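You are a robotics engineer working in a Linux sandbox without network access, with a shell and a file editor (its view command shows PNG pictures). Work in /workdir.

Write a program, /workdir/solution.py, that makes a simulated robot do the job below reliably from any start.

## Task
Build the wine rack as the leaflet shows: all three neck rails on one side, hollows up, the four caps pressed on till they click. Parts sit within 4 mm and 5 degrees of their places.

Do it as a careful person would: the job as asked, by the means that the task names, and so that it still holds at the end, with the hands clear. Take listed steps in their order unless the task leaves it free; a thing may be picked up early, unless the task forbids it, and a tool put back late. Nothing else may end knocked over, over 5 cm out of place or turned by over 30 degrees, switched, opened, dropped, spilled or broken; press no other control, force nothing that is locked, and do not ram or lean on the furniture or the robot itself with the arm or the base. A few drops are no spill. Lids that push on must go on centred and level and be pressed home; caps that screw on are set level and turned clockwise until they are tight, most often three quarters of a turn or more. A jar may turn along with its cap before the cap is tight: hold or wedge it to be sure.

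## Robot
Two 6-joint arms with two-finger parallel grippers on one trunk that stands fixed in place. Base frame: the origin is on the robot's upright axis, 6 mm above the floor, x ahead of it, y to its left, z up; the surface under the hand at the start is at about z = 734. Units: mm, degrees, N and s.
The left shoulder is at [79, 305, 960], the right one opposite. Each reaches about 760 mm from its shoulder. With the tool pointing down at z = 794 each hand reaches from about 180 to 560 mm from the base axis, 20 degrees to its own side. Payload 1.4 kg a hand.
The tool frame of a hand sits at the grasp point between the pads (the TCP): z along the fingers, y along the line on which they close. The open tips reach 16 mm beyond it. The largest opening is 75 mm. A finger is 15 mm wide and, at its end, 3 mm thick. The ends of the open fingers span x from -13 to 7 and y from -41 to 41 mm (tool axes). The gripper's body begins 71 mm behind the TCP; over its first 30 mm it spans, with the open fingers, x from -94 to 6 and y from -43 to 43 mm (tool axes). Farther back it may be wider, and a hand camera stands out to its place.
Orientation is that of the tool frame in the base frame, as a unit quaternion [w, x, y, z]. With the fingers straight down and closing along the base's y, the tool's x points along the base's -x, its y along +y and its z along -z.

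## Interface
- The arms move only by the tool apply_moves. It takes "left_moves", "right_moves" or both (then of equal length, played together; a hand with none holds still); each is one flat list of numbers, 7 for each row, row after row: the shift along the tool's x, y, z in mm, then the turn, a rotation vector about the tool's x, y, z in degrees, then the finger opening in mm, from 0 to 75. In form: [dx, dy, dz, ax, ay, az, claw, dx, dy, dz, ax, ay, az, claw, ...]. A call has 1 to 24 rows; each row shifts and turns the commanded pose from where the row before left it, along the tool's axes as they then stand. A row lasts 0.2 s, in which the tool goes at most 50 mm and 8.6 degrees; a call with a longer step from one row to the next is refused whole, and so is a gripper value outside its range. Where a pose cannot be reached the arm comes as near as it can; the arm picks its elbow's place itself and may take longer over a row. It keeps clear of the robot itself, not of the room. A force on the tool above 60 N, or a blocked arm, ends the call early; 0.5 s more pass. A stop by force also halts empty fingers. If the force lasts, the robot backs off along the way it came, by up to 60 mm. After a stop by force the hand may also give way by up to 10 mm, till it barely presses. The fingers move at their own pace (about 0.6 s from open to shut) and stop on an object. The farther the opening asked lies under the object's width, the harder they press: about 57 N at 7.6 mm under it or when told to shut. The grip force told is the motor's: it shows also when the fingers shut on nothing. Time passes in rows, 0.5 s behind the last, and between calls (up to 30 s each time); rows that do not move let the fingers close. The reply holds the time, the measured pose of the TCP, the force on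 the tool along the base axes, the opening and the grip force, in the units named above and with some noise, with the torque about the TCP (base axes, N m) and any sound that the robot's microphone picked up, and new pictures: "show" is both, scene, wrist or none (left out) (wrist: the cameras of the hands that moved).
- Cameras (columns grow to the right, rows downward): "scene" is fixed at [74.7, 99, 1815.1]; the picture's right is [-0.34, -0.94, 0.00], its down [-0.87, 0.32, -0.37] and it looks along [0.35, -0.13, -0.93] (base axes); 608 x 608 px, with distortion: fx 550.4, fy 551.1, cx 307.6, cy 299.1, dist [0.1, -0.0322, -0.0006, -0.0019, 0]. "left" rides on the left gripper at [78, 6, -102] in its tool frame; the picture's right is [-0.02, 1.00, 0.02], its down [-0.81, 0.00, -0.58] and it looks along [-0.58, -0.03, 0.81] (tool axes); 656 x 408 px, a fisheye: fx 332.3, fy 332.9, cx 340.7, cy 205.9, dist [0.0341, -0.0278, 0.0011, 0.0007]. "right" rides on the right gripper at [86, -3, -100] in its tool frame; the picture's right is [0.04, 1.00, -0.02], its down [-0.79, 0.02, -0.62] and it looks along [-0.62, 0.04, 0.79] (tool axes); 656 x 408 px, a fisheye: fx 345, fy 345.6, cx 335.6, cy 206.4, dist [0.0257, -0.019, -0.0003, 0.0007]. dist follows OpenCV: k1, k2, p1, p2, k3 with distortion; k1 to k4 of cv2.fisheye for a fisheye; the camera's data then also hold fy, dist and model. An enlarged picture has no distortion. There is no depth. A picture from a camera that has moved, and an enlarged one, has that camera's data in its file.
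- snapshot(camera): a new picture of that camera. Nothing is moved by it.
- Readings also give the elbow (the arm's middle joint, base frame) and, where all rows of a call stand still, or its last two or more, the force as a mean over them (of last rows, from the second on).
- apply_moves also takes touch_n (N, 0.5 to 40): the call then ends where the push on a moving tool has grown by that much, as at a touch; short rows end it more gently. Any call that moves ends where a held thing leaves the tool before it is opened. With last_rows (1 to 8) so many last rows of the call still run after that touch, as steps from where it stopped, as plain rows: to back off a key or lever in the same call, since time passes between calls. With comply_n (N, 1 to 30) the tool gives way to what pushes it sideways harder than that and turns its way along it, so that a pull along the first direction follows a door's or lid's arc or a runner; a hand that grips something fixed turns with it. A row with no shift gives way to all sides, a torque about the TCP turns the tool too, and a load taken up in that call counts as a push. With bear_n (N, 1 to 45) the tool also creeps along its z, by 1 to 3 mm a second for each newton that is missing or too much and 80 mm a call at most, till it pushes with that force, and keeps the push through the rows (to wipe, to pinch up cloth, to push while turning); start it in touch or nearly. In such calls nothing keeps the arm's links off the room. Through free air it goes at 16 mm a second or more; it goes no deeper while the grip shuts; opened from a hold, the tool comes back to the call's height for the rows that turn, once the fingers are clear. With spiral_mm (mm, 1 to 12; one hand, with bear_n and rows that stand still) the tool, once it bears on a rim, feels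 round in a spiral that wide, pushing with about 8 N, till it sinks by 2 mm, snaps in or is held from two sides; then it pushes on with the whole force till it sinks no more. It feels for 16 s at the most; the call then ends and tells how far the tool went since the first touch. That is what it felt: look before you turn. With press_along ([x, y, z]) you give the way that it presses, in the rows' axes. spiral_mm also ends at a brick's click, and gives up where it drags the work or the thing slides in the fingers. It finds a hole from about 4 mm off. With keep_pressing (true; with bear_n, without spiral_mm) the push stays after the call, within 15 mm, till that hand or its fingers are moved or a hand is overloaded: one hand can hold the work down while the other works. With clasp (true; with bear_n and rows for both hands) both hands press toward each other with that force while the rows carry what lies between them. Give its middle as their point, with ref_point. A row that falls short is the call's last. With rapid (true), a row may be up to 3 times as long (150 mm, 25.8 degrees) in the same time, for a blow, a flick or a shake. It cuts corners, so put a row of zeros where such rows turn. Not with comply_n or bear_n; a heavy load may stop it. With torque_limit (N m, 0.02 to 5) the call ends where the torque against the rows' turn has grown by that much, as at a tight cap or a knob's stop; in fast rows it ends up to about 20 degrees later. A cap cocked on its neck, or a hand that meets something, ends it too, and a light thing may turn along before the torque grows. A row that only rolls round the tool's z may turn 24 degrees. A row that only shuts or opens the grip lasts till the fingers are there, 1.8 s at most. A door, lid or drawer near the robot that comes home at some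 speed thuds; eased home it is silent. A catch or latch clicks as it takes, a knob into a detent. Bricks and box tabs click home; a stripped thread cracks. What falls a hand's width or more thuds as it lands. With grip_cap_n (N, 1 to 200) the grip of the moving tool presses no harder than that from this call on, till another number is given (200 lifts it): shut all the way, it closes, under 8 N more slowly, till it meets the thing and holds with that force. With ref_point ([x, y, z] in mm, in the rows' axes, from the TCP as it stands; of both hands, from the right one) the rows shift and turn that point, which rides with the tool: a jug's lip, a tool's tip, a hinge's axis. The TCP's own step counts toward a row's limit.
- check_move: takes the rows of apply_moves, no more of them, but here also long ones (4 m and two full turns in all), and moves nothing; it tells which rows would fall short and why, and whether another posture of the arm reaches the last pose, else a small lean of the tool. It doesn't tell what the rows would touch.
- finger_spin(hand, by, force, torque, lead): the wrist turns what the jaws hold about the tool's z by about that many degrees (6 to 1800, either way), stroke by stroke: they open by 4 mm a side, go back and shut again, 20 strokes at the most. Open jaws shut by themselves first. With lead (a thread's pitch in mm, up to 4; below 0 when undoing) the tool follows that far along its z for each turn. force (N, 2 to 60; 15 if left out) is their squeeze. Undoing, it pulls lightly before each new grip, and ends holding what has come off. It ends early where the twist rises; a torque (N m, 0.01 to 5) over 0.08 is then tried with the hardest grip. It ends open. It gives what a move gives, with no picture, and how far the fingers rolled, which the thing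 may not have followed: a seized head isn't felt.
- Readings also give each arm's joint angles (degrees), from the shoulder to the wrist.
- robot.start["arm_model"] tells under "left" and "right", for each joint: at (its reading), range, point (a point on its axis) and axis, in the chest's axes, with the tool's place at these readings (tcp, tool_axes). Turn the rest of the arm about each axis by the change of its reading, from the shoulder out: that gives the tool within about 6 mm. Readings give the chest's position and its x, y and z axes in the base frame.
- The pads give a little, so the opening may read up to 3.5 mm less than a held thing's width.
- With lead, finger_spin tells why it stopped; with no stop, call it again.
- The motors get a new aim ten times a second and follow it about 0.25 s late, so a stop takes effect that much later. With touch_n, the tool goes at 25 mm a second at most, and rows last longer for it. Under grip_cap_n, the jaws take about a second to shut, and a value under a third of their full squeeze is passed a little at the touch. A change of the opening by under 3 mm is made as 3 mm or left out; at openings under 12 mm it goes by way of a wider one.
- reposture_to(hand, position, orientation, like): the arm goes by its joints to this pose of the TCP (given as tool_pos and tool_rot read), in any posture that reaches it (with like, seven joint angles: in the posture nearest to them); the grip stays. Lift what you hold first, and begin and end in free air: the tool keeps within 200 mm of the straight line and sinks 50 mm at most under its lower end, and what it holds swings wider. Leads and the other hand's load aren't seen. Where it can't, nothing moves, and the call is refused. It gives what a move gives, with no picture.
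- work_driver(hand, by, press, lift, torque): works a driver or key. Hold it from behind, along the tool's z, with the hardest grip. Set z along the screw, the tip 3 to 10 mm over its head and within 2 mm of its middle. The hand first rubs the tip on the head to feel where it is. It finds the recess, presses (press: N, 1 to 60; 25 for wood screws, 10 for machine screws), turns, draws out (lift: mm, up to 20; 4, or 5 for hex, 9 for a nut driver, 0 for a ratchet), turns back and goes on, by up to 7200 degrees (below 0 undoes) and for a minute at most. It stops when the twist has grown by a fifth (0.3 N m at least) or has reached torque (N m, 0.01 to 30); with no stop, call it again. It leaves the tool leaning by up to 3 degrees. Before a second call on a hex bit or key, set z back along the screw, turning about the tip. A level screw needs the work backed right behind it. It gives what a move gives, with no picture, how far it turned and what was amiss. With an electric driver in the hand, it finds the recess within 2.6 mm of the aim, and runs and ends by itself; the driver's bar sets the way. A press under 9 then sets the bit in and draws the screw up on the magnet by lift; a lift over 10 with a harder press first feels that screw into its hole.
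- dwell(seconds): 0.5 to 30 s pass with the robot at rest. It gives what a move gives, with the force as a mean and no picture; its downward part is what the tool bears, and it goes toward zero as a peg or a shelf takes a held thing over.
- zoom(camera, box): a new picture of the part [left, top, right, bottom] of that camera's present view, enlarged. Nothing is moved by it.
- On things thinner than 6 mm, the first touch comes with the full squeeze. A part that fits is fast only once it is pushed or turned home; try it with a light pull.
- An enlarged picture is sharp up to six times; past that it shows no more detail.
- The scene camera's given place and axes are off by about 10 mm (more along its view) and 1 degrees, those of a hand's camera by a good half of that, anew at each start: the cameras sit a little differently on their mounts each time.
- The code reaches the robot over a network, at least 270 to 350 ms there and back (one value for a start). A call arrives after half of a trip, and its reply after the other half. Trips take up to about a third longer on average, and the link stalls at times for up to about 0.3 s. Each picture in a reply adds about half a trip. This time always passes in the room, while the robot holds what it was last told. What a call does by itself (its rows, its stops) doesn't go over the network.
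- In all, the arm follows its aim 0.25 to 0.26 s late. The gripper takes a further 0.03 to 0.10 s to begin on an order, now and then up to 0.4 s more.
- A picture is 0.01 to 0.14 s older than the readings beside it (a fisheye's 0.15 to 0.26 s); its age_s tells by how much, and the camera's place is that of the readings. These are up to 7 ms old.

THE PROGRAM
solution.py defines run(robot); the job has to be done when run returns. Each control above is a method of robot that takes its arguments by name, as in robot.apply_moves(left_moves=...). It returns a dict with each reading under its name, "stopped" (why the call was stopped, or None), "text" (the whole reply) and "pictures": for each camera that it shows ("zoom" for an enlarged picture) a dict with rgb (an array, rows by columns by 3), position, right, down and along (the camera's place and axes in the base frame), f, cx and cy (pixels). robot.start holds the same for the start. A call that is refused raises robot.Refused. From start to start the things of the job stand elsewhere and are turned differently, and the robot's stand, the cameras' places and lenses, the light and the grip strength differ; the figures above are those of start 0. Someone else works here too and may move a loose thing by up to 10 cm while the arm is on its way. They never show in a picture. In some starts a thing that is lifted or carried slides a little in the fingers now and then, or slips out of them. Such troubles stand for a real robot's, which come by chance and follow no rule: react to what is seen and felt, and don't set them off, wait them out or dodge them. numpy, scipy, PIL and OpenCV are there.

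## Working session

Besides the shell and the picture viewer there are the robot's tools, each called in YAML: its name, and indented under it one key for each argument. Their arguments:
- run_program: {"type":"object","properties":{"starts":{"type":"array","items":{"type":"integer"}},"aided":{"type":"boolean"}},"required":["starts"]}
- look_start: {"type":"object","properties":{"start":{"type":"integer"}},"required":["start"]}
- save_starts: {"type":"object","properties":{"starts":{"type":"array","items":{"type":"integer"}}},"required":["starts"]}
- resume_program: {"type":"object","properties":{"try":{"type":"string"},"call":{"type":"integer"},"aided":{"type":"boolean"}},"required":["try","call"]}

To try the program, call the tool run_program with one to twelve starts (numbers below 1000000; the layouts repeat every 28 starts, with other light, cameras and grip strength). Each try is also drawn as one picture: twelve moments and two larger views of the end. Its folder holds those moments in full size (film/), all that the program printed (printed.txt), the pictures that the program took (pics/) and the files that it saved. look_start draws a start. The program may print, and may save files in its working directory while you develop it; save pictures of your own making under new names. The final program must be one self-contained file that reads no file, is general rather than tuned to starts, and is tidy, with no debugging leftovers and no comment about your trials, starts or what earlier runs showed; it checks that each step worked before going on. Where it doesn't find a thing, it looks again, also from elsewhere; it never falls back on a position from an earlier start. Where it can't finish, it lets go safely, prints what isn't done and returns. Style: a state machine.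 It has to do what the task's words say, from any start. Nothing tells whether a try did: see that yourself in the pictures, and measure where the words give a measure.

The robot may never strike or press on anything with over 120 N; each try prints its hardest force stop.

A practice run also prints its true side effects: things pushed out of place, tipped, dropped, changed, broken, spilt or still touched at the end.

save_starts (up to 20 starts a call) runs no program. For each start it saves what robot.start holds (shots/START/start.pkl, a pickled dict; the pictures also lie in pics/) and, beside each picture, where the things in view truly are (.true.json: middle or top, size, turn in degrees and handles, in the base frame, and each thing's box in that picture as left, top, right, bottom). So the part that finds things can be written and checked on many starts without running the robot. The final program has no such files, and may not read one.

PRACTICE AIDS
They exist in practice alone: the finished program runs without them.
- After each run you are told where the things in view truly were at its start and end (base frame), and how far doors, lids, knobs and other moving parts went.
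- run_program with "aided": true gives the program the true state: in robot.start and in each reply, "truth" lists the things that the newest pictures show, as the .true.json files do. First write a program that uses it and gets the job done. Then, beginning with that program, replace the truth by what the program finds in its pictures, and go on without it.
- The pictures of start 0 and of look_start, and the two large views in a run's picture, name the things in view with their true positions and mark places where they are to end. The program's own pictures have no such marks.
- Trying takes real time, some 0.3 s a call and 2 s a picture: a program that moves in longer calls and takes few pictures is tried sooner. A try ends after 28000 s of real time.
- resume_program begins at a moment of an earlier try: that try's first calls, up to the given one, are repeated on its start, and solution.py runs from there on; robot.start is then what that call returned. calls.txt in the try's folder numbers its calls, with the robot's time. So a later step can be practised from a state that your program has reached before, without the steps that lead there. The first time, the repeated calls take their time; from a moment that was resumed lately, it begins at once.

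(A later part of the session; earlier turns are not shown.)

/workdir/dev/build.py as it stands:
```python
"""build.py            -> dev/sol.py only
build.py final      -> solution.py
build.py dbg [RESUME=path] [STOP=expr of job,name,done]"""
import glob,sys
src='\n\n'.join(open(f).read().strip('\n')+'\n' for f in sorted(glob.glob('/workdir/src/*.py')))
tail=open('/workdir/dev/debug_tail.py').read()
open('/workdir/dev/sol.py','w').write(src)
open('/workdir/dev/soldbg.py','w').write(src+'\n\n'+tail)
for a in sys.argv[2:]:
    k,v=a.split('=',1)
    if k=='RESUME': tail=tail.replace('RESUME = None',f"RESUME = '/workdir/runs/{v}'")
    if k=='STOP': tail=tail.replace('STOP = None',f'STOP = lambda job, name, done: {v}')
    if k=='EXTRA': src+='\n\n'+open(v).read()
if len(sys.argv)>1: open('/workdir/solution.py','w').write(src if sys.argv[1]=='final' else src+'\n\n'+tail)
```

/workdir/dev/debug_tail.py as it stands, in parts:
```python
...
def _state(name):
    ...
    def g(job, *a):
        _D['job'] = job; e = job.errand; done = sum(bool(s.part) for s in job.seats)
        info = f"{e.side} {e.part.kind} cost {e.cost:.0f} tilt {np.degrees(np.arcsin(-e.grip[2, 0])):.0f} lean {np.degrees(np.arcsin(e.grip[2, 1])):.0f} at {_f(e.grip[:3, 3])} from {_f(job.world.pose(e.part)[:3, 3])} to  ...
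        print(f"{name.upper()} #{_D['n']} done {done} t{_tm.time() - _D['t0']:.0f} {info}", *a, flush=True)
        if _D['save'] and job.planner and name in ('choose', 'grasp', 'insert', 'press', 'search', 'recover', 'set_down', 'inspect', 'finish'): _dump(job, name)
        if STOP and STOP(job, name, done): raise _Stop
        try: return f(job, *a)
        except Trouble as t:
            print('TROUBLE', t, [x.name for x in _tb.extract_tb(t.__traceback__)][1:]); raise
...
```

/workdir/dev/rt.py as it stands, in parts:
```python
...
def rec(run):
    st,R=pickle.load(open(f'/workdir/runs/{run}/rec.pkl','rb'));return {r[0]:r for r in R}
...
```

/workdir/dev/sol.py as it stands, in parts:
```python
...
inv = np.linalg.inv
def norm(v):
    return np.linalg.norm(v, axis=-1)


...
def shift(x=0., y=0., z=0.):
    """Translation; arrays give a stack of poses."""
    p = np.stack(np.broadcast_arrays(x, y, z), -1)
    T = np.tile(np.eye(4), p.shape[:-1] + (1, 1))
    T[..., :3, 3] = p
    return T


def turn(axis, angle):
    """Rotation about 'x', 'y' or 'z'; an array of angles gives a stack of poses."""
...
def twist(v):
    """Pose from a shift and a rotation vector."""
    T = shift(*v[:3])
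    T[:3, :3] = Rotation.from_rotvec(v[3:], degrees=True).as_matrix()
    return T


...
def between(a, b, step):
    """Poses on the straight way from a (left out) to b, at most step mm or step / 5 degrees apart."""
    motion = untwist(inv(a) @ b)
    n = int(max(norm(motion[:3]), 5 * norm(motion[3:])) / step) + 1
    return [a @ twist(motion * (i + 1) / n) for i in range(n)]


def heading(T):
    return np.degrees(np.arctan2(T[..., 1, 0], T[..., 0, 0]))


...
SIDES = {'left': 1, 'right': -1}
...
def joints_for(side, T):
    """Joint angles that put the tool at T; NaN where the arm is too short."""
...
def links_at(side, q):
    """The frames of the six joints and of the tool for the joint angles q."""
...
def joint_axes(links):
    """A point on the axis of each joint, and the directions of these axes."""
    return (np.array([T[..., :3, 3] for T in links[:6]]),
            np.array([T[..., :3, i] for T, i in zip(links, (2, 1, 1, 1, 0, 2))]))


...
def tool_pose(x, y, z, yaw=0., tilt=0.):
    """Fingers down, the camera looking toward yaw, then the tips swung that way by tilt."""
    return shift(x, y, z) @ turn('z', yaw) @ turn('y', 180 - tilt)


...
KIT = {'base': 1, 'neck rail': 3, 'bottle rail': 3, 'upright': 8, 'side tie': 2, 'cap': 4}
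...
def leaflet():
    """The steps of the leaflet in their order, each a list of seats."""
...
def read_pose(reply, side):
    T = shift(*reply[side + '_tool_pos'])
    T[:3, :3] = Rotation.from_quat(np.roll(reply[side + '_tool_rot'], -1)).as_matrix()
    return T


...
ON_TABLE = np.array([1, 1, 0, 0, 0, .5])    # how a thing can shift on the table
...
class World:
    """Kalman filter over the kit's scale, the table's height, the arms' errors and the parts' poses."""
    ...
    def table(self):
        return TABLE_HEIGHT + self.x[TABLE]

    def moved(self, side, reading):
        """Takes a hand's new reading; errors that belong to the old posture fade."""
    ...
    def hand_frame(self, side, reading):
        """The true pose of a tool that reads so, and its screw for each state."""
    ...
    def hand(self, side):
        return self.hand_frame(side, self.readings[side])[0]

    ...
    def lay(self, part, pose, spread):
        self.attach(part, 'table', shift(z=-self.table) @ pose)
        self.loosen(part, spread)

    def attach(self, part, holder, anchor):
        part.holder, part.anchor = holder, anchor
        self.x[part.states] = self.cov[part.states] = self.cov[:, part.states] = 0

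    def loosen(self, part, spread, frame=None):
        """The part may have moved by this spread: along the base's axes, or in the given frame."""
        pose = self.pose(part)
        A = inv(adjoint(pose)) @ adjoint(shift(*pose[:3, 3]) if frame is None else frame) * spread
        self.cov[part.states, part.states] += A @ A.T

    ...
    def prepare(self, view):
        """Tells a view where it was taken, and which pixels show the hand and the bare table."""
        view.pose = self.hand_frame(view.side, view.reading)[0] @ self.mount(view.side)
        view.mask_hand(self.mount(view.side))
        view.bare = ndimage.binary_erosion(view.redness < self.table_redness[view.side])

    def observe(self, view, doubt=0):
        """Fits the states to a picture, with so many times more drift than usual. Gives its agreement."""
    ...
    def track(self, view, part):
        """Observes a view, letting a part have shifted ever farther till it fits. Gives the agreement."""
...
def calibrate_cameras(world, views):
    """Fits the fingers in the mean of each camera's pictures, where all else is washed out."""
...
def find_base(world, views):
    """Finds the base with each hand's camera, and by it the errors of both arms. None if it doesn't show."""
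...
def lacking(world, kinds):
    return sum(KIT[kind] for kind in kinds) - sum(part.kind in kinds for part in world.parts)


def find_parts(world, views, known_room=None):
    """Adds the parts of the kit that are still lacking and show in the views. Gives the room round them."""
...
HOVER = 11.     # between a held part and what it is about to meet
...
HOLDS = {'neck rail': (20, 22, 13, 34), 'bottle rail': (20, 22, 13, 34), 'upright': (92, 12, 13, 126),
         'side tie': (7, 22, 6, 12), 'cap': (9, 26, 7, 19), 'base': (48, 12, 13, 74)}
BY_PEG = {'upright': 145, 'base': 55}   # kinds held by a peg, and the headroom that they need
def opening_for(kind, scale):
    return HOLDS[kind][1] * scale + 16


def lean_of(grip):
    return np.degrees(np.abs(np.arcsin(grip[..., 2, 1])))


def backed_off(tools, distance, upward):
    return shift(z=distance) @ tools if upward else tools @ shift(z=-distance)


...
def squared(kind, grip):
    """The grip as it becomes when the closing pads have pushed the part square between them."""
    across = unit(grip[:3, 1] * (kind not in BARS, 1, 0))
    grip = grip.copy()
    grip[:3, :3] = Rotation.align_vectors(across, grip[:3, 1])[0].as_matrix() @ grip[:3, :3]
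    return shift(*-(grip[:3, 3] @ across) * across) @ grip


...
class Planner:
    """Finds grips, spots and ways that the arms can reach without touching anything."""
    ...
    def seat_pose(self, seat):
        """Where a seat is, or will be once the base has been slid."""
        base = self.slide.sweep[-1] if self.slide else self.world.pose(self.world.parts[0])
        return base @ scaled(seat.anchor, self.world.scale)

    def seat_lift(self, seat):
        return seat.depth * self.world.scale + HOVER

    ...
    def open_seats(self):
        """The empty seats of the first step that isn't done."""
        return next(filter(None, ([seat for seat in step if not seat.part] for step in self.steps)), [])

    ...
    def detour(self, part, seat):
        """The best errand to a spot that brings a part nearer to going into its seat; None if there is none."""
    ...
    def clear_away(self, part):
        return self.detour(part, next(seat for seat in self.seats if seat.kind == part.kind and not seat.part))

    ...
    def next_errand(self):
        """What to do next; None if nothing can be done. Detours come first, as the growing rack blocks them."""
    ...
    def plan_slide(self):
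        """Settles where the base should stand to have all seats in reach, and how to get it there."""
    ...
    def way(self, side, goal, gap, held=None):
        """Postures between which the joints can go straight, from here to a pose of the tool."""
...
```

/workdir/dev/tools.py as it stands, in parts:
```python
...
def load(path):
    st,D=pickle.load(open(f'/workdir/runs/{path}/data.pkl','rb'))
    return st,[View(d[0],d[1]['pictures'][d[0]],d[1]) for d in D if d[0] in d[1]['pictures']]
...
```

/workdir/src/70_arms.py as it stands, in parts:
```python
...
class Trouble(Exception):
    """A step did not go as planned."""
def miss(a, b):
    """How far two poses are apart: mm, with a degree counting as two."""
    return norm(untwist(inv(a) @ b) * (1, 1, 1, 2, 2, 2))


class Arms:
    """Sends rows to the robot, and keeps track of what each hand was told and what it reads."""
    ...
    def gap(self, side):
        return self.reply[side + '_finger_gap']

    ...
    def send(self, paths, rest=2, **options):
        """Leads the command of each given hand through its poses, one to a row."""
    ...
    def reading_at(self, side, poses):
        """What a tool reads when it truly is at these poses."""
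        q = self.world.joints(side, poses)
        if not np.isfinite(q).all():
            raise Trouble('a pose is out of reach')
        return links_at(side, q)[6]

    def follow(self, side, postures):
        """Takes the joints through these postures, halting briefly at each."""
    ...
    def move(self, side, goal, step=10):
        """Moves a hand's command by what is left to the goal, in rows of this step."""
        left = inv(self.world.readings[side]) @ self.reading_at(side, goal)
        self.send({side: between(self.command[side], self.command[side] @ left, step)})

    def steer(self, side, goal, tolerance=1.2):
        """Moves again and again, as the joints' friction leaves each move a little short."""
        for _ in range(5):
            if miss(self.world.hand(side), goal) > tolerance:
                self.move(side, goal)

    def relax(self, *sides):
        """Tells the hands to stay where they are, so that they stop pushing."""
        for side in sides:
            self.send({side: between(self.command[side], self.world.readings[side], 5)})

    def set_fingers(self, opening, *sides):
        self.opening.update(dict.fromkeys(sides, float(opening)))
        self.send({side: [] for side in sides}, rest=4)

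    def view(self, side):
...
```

```bash
cd /workdir/dev && cat > t19.py <<'EOF'
from rt import *
for run in ('010_start1','010_start17','010_start3'):
    st,R=pickle.load(open(f'/workdir/runs/{run}/rec.pkl','rb'))
    C={h:read_pose(st,h) for h in SIDES};D={h:[] for h in SIDES}
    for n,name,kw,r in R:
        for h in SIDES:
            if h+'_moves' in kw:
                for row in np.reshape(kw[h+'_moves'],(-1,7)): C[h]=C[h]@twist(row[:6])
                T=read_pose(r,h);q=joints_for(h,T);p,a=joint_axes(links_at(h,q))
                tau=(a*(np.cross(T[:3,3]-p,r[h+'_force'])/1000+r[h+'_wrist_torque'])).sum(1)
                if len(kw[h+'_moves'])<50: D[h].append(np.r_[joints_for(h,C[h])-q,-tau])
    for h in SIDES:
        d=np.diff(np.array(D[h]),axis=0)
        if len(d)>20: print(run,h,len(d),'Nm/deg',(d[:,:6]*d[:,6:]).sum(0)/(d[:,:6]**2).sum(0),(d[:,6:]**2).sum(0)/(d[:,:6]*d[:,6:]).sum(0),'lag sd',np.array(D[h])[:,:6].std(0))
EOF
python t19.py
```

```text
010_start1 left 153 Nm/deg [0.38 0.22 0.29 0.26 0.   0.03] [ 32.61  46.07  33.1   19.57 363.19   7.43] lag sd [0.14 0.22 0.31 0.3  0.15 0.21]
010_start1 right 121 Nm/deg [-0.45  0.72  0.16  0.25  0.07  0.04] [-15.15  20.22  64.84  18.69  14.17   6.33] lag sd [0.18 0.28 0.49 0.39 0.15 0.22]
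010_start17 left 136 Nm/deg [-0.17  0.45  0.2   0.4   0.21  0.02] [-20.93  15.56  44.92  10.79   5.45   5.16] lag sd [0.13 0.3  0.39 0.37 0.18 0.22]
010_start17 right 37 Nm/deg [ 0.55  1.15 -0.83  1.45  0.12 -0.05] [ 35.54  12.19 -12.85   7.33   7.08 -12.84] lag sd [0.1  0.24 0.38 0.27 0.16 0.13]
010_start3 left 22 Nm/deg [ 0.25 -0.71  1.45  0.13 -0.12  0.18] [ 9.48 -3.16  5.2  50.29 -6.03  0.38] lag sd [0.2  0.29 0.29 0.24 0.17 0.23]
010_start3 right 28 Nm/deg [ 0.76  0.55  0.42 -0.14 -0.2  -0.06] [  3.13  10.64  11.89 -25.02  -1.92  -0.66] lag sd [0.16 0.2  0.38 0.32 0.13 0.25]
```

```bash
cd /workdir && cat > src/80_job.py <<'EOF'
# ---------------------------------------------------------------- the job

# Poses from which the left hand overlooks the table: x, y, z, yaw, tilt.
SURVEY = [(260, 330, 985, 0, 0), (250, 360, 985, 60, 0), (350, 350, 980, 70, 0), (400, 340, 970, 0, 3),
          (420, 150, 980, -25, 12), (280, 130, 985, -20, 0), (340, 150, 980, -90, 0), (300, 340, 980, -80, 0)]
LOOKOUTS = {side: [tool_pose(*np.multiply(pose, (1, sign, 1, sign, 1))) for pose in SURVEY]
            for side, sign in SIDES.items()}
PARKED = {side: tool_pose(110, 445 * sign, 1000, 70 * sign) for side, sign in SIDES.items()}
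MAX_TROUBLES = 12


def flat(pose, z):
    """The pose laid level at this height."""
    return shift(*pose[:2, 3], z) @ turn('z', heading(pose))


class Job:
    """The state machine. Each state is a method that does its step, checks it and gives the next state."""

    def __init__(self, robot):
        self.world = World({side: read_pose(robot.start, side) for side in SIDES})
        self.arms = Arms(robot, self.world)
        self.steps = leaflet()
        self.seats = sum(self.steps, [])
        self.planner = self.base = self.errand = self.last_seen = None
        self.troubles = 0

    def run(self, state):
        while state:
            try:
                state = state()
            except Trouble as trouble:
                print(f'Trouble: {trouble}.')
                self.troubles += 1
                state = self.recover if self.troubles < MAX_TROUBLES and self.planner else None

    # ------------------------------------------------------------ helpers

    def look(self, side, part):
        """Takes a picture and fits the world to it. Tells how well the part shows where it should."""
        view = self.arms.view(side)
        self.world.prepare(view)
        return self.world.track(view, part)[part][1]

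    def travel(self, side, goal, held=None):
        self.arms.follow(side, self.planner.way(side, goal, self.arms.gap(side), held))

    def park(self, side):
        if miss(self.world.readings[side], PARKED[side]) > 20:
            self.travel(side, self.world.hand_frame(side, PARKED[side])[0])

    def reach_for(self, side, part, grip):
        """Brings the open hand before a part. Tells whether it is still there."""
        self.arms.set_fingers(opening_for(part.kind, self.world.scale), side)
        self.travel(side, backed_off(self.world.pose(part) @ grip, 50, part.kind in BY_PEG))
        return self.look(side, part) > .55 - .05 * part.troubles

    def straddle(self, side, part, grip):
        """Brings the fingers to either side of a part; leaning ones close in first, to stay off the table."""
        tool, lean = self.world.pose(part) @ grip, lean_of(grip)
        for distance, tolerance in ((50, 4), (30, 2), (5, 2)):
            self.arms.steer(side, backed_off(tool, distance, part.kind in BY_PEG), tolerance)
        if lean > 1:
            _, width, _, top = np.multiply(HOLDS[part.kind], self.world.scale)
            self.arms.set_fingers(width + 4 + top * lean / 100, side)
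        self.arms.steer(side, tool)

    def goal(self):
        """The pose in which the errand leaves its part."""
        errand = self.errand
        return (self.planner.seat_pose(errand.seat) if errand.spot is None else errand.spot) @ errand.turn

    def over_goal(self, height):
        """The pose of the hand that holds the part so high over its goal."""
        return shift(z=height) @ self.goal() @ self.world.grip(self.errand.part)

    def height(self):
        return self.world.pose(self.errand.part)[2, 3] - self.goal()[2, 3]

    def lose(self, part):
        self.last_seen = self.world.pose(part)[:3, 3]
        self.world.parts.remove(part)
        self.errand = None
        return self.search

    # ------------------------------------------------------------ states

    def survey(self):
        arms, world, views = self.arms, self.world, []
        arms.send({'right': between(arms.command['right'], PARKED['right'], 40)})
        for side in SIDES:
            for pose in LOOKOUTS[side]:
                arms.send({side: between(arms.command[side], pose, 40)})
                views.append(arms.view(side))
            for pose in (LOOKOUTS[side][0], PARKED[side]):
                arms.send({side: between(arms.command[side], pose, 40)})
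        readings = dict(world.readings)
        calibrate_cameras(world, views)
        self.base = find_base(world, views)
        if not self.base:
            raise Trouble('the base does not show')
        self.planner = Planner(world, find_parts(world, views), self.steps)
        for view in views:
            world.observe(view)
        for side in SIDES:
            world.moved(side, readings[side])
        self.planner.plan_slide()
        return self.choose

    def choose(self):
        planner = self.planner
        if not planner.open_seats():
            return self.finish
        if planner.slide and not planner.slide.blockers:
            return self.slide_base
        self.errand = planner.clear_away(planner.slide.blockers.pop()) if planner.slide else planner.next_errand()
        if not self.errand:
            self.troubles += 4
            raise Trouble('no part can be brought to its place')
        return self.reach

    def slide_base(self):
        arms, world, base, slide = self.arms, self.world, self.base, self.planner.slide
        for side in SIDES:
            if not self.reach_for(side, base, slide.grips[side]):
                raise Trouble('the base is not where it was')
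            self.straddle(side, base, slide.grips[side])
        arms.set_fingers(0, *SIDES)
        poses = np.array(between(world.pose(base), flat(slide.sweep[-1], world.table), 8))
        arms.send({side: arms.reading_at(side, poses @ slide.grips[side]) for side in SIDES})
        arms.relax(*SIDES)
        arms.set_fingers(opening_for('base', world.scale), *SIDES)
        world.lay(base, poses[-1], 6 * ON_TABLE)
        self.planner.slide = None
        for side in SIDES:
            arms.move(side, shift(z=50) @ world.hand(side))
            self.look(side, base)
        return self.choose

    def reach(self):
        side, part = self.errand.side, self.errand.part
        self.park(*set(SIDES) - {side})
        return self.grasp if self.reach_for(side, part, self.errand.grip) else self.lose(part)

    def grasp(self):
        arms, world, side, part, grip = self.arms, self.world, self.errand.side, self.errand.part, self.errand.grip
        self.straddle(side, part, grip)
        arms.set_fingers(0, side)
        if arms.gap(side) < .7 * HOLDS[part.kind][1]:
            raise Trouble(f'the fingers missed the {part.kind}')
        world.attach(part, side, inv(squared(part.kind, inv(world.pose(part)) @ world.hand(side))))
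        world.loosen(part, np.array([1, .3, 1, .5, 1, .5]) + lean_of(grip) / 10, world.hand(side))
        arms.move(side, shift(z=40 if part.kind in BY_PEG else HOVER) @ world.hand(side), 6)
        self.look(side, part)
        return self.carry

    def carry(self):
        errand = self.errand
        self.travel(errand.side, self.over_goal(self.planner.seat_lift(errand.seat) if errand.spot is None else HOVER), errand.part)
        self.look(errand.side, errand.part)
        return self.insert if errand.spot is None else self.set_down

    def set_down(self):
        side = self.errand.side
        self.arms.steer(side, self.over_goal(5))
        self.arms.move(side, self.over_goal(-1.5), 3)
        return self.release

    def insert(self):
        arms, world, side, part, seat = self.arms, self.world, self.errand.side, self.errand.part, self.errand.seat
        top = seat.depth * world.scale
        arms.steer(side, self.over_goal(top + 7), 3)
        arms.steer(side, self.over_goal(top + 3), 1.5)
        self.look(side, part)
        arms.steer(side, self.over_goal(top + 2))
        lag = inv(world.readings[side]) @ arms.command[side]
        for height in np.linspace(top - 7, -2, round(top / 12) + 1):
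            goal = arms.reading_at(side, self.over_goal(height)) @ lag
            arms.send({side: between(arms.command[side], goal, 3)})
            if self.height() > height + 8:
                raise Trouble(f'the {seat.kind} does not go on')
        world.loosen(self.base, ON_TABLE)
        self.look(side, part)
        return self.release

    def release(self):
        arms, world, side, part, seat = self.arms, self.world, self.errand.side, self.errand.part, self.errand.seat
        seated = self.errand.spot is None
        arms.relax(side)
        arms.set_fingers(max(arms.gap(side) + 8, opening_for(part.kind, world.scale)), side)
        if seated:
            world.attach(part, self.base, seat.anchor @ self.errand.turn)
            world.loosen(part, (.3, .3, 1, .2, .2, .1))
            seat.part = part
        else:
            world.lay(part, flat(world.pose(part), world.table), 2 * ON_TABLE)
        arms.move(side, backed_off(world.hand(side), 25, seated or part.kind in BY_PEG))
        self.look(side, self.base if seated else part)
        self.errand = None
        return self.choose

    def recover(self):
        arms, world, errand = self.arms, self.world, self.errand
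        arms.relax(*SIDES)
        if not errand:
            return self.choose
        side, part = errand.side, errand.part
        part.troubles += 1
        if part.holder == side and arms.gap(side) > .7 * HOLDS[part.kind][1]:
            if norm((world.pose(part) - self.goal())[:2, 3]) < 15 and errand.spot is None:
                arms.move(side, shift(z=self.planner.seat_lift(errand.seat) - self.height()) @ world.hand(side), 4)
            self.look(side, part)
            if part.troubles % 2 == 0:
                self.errand = self.planner.detour(part, errand.seat) or errand
            return self.carry
        if arms.opening[side] == 0:
            arms.set_fingers(opening_for(part.kind, world.scale), side)
            return self.lose(part)
        return self.choose

    def search(self):
        """Looks for the parts that are lacking, first from above where one was last seen."""
        world, views = self.world, []
        lookouts = [(side, pose) for side in SIDES for pose in LOOKOUTS[side]]
        for side, pose in sorted(lookouts, key=lambda lookout: norm((carry(lookout[1], (-100, 0, 240)) - self.last_seen)[:2]))[:6]:
            try:
                self.park(*set(SIDES) - {side})
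                self.travel(side, pose)
            except Trouble:
                continue
            self.arms.set_fingers(75, side)
            views.append(self.arms.view(side))
            world.prepare(views[-1])
            world.observe(views[-1])
            if len(views) > 1:
                find_parts(world, views, self.planner.room)
            if not lacking(world, KIT):
                return self.choose
        self.troubles += 20
        raise Trouble('a part is not to be seen')

    def finish(self):
        for side in SIDES:
            self.park(side)


def run(robot):
    job = Job(robot)
    job.run(job.survey)
EOF
sed -i "s/'seat' if e.seat else 'spot'/'seat' if e.spot is None else 'spot'/" dev/debug_tail.py
python - <<'EOF'
p='/workdir/src/70_arms.py';s=open(p).read()
s=s.replace("""        self.opening.update(dict.fromkeys(sides, float(opening)))
        self.send({side: [] for side in sides}, rest=4)
""","""        if any(abs(self.opening[side] - opening) > 1 for side in sides):
            self.opening.update(dict.fromkeys(sides, float(opening)))
            self.send({side: [] for side in sides}, rest=4)
""")
open(p,'w').write(s)
EOF
python dev/build.py dbg 'STOP=name=="insert" and done>=16' && python -c "import solution"
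```

```text
(no output)
```

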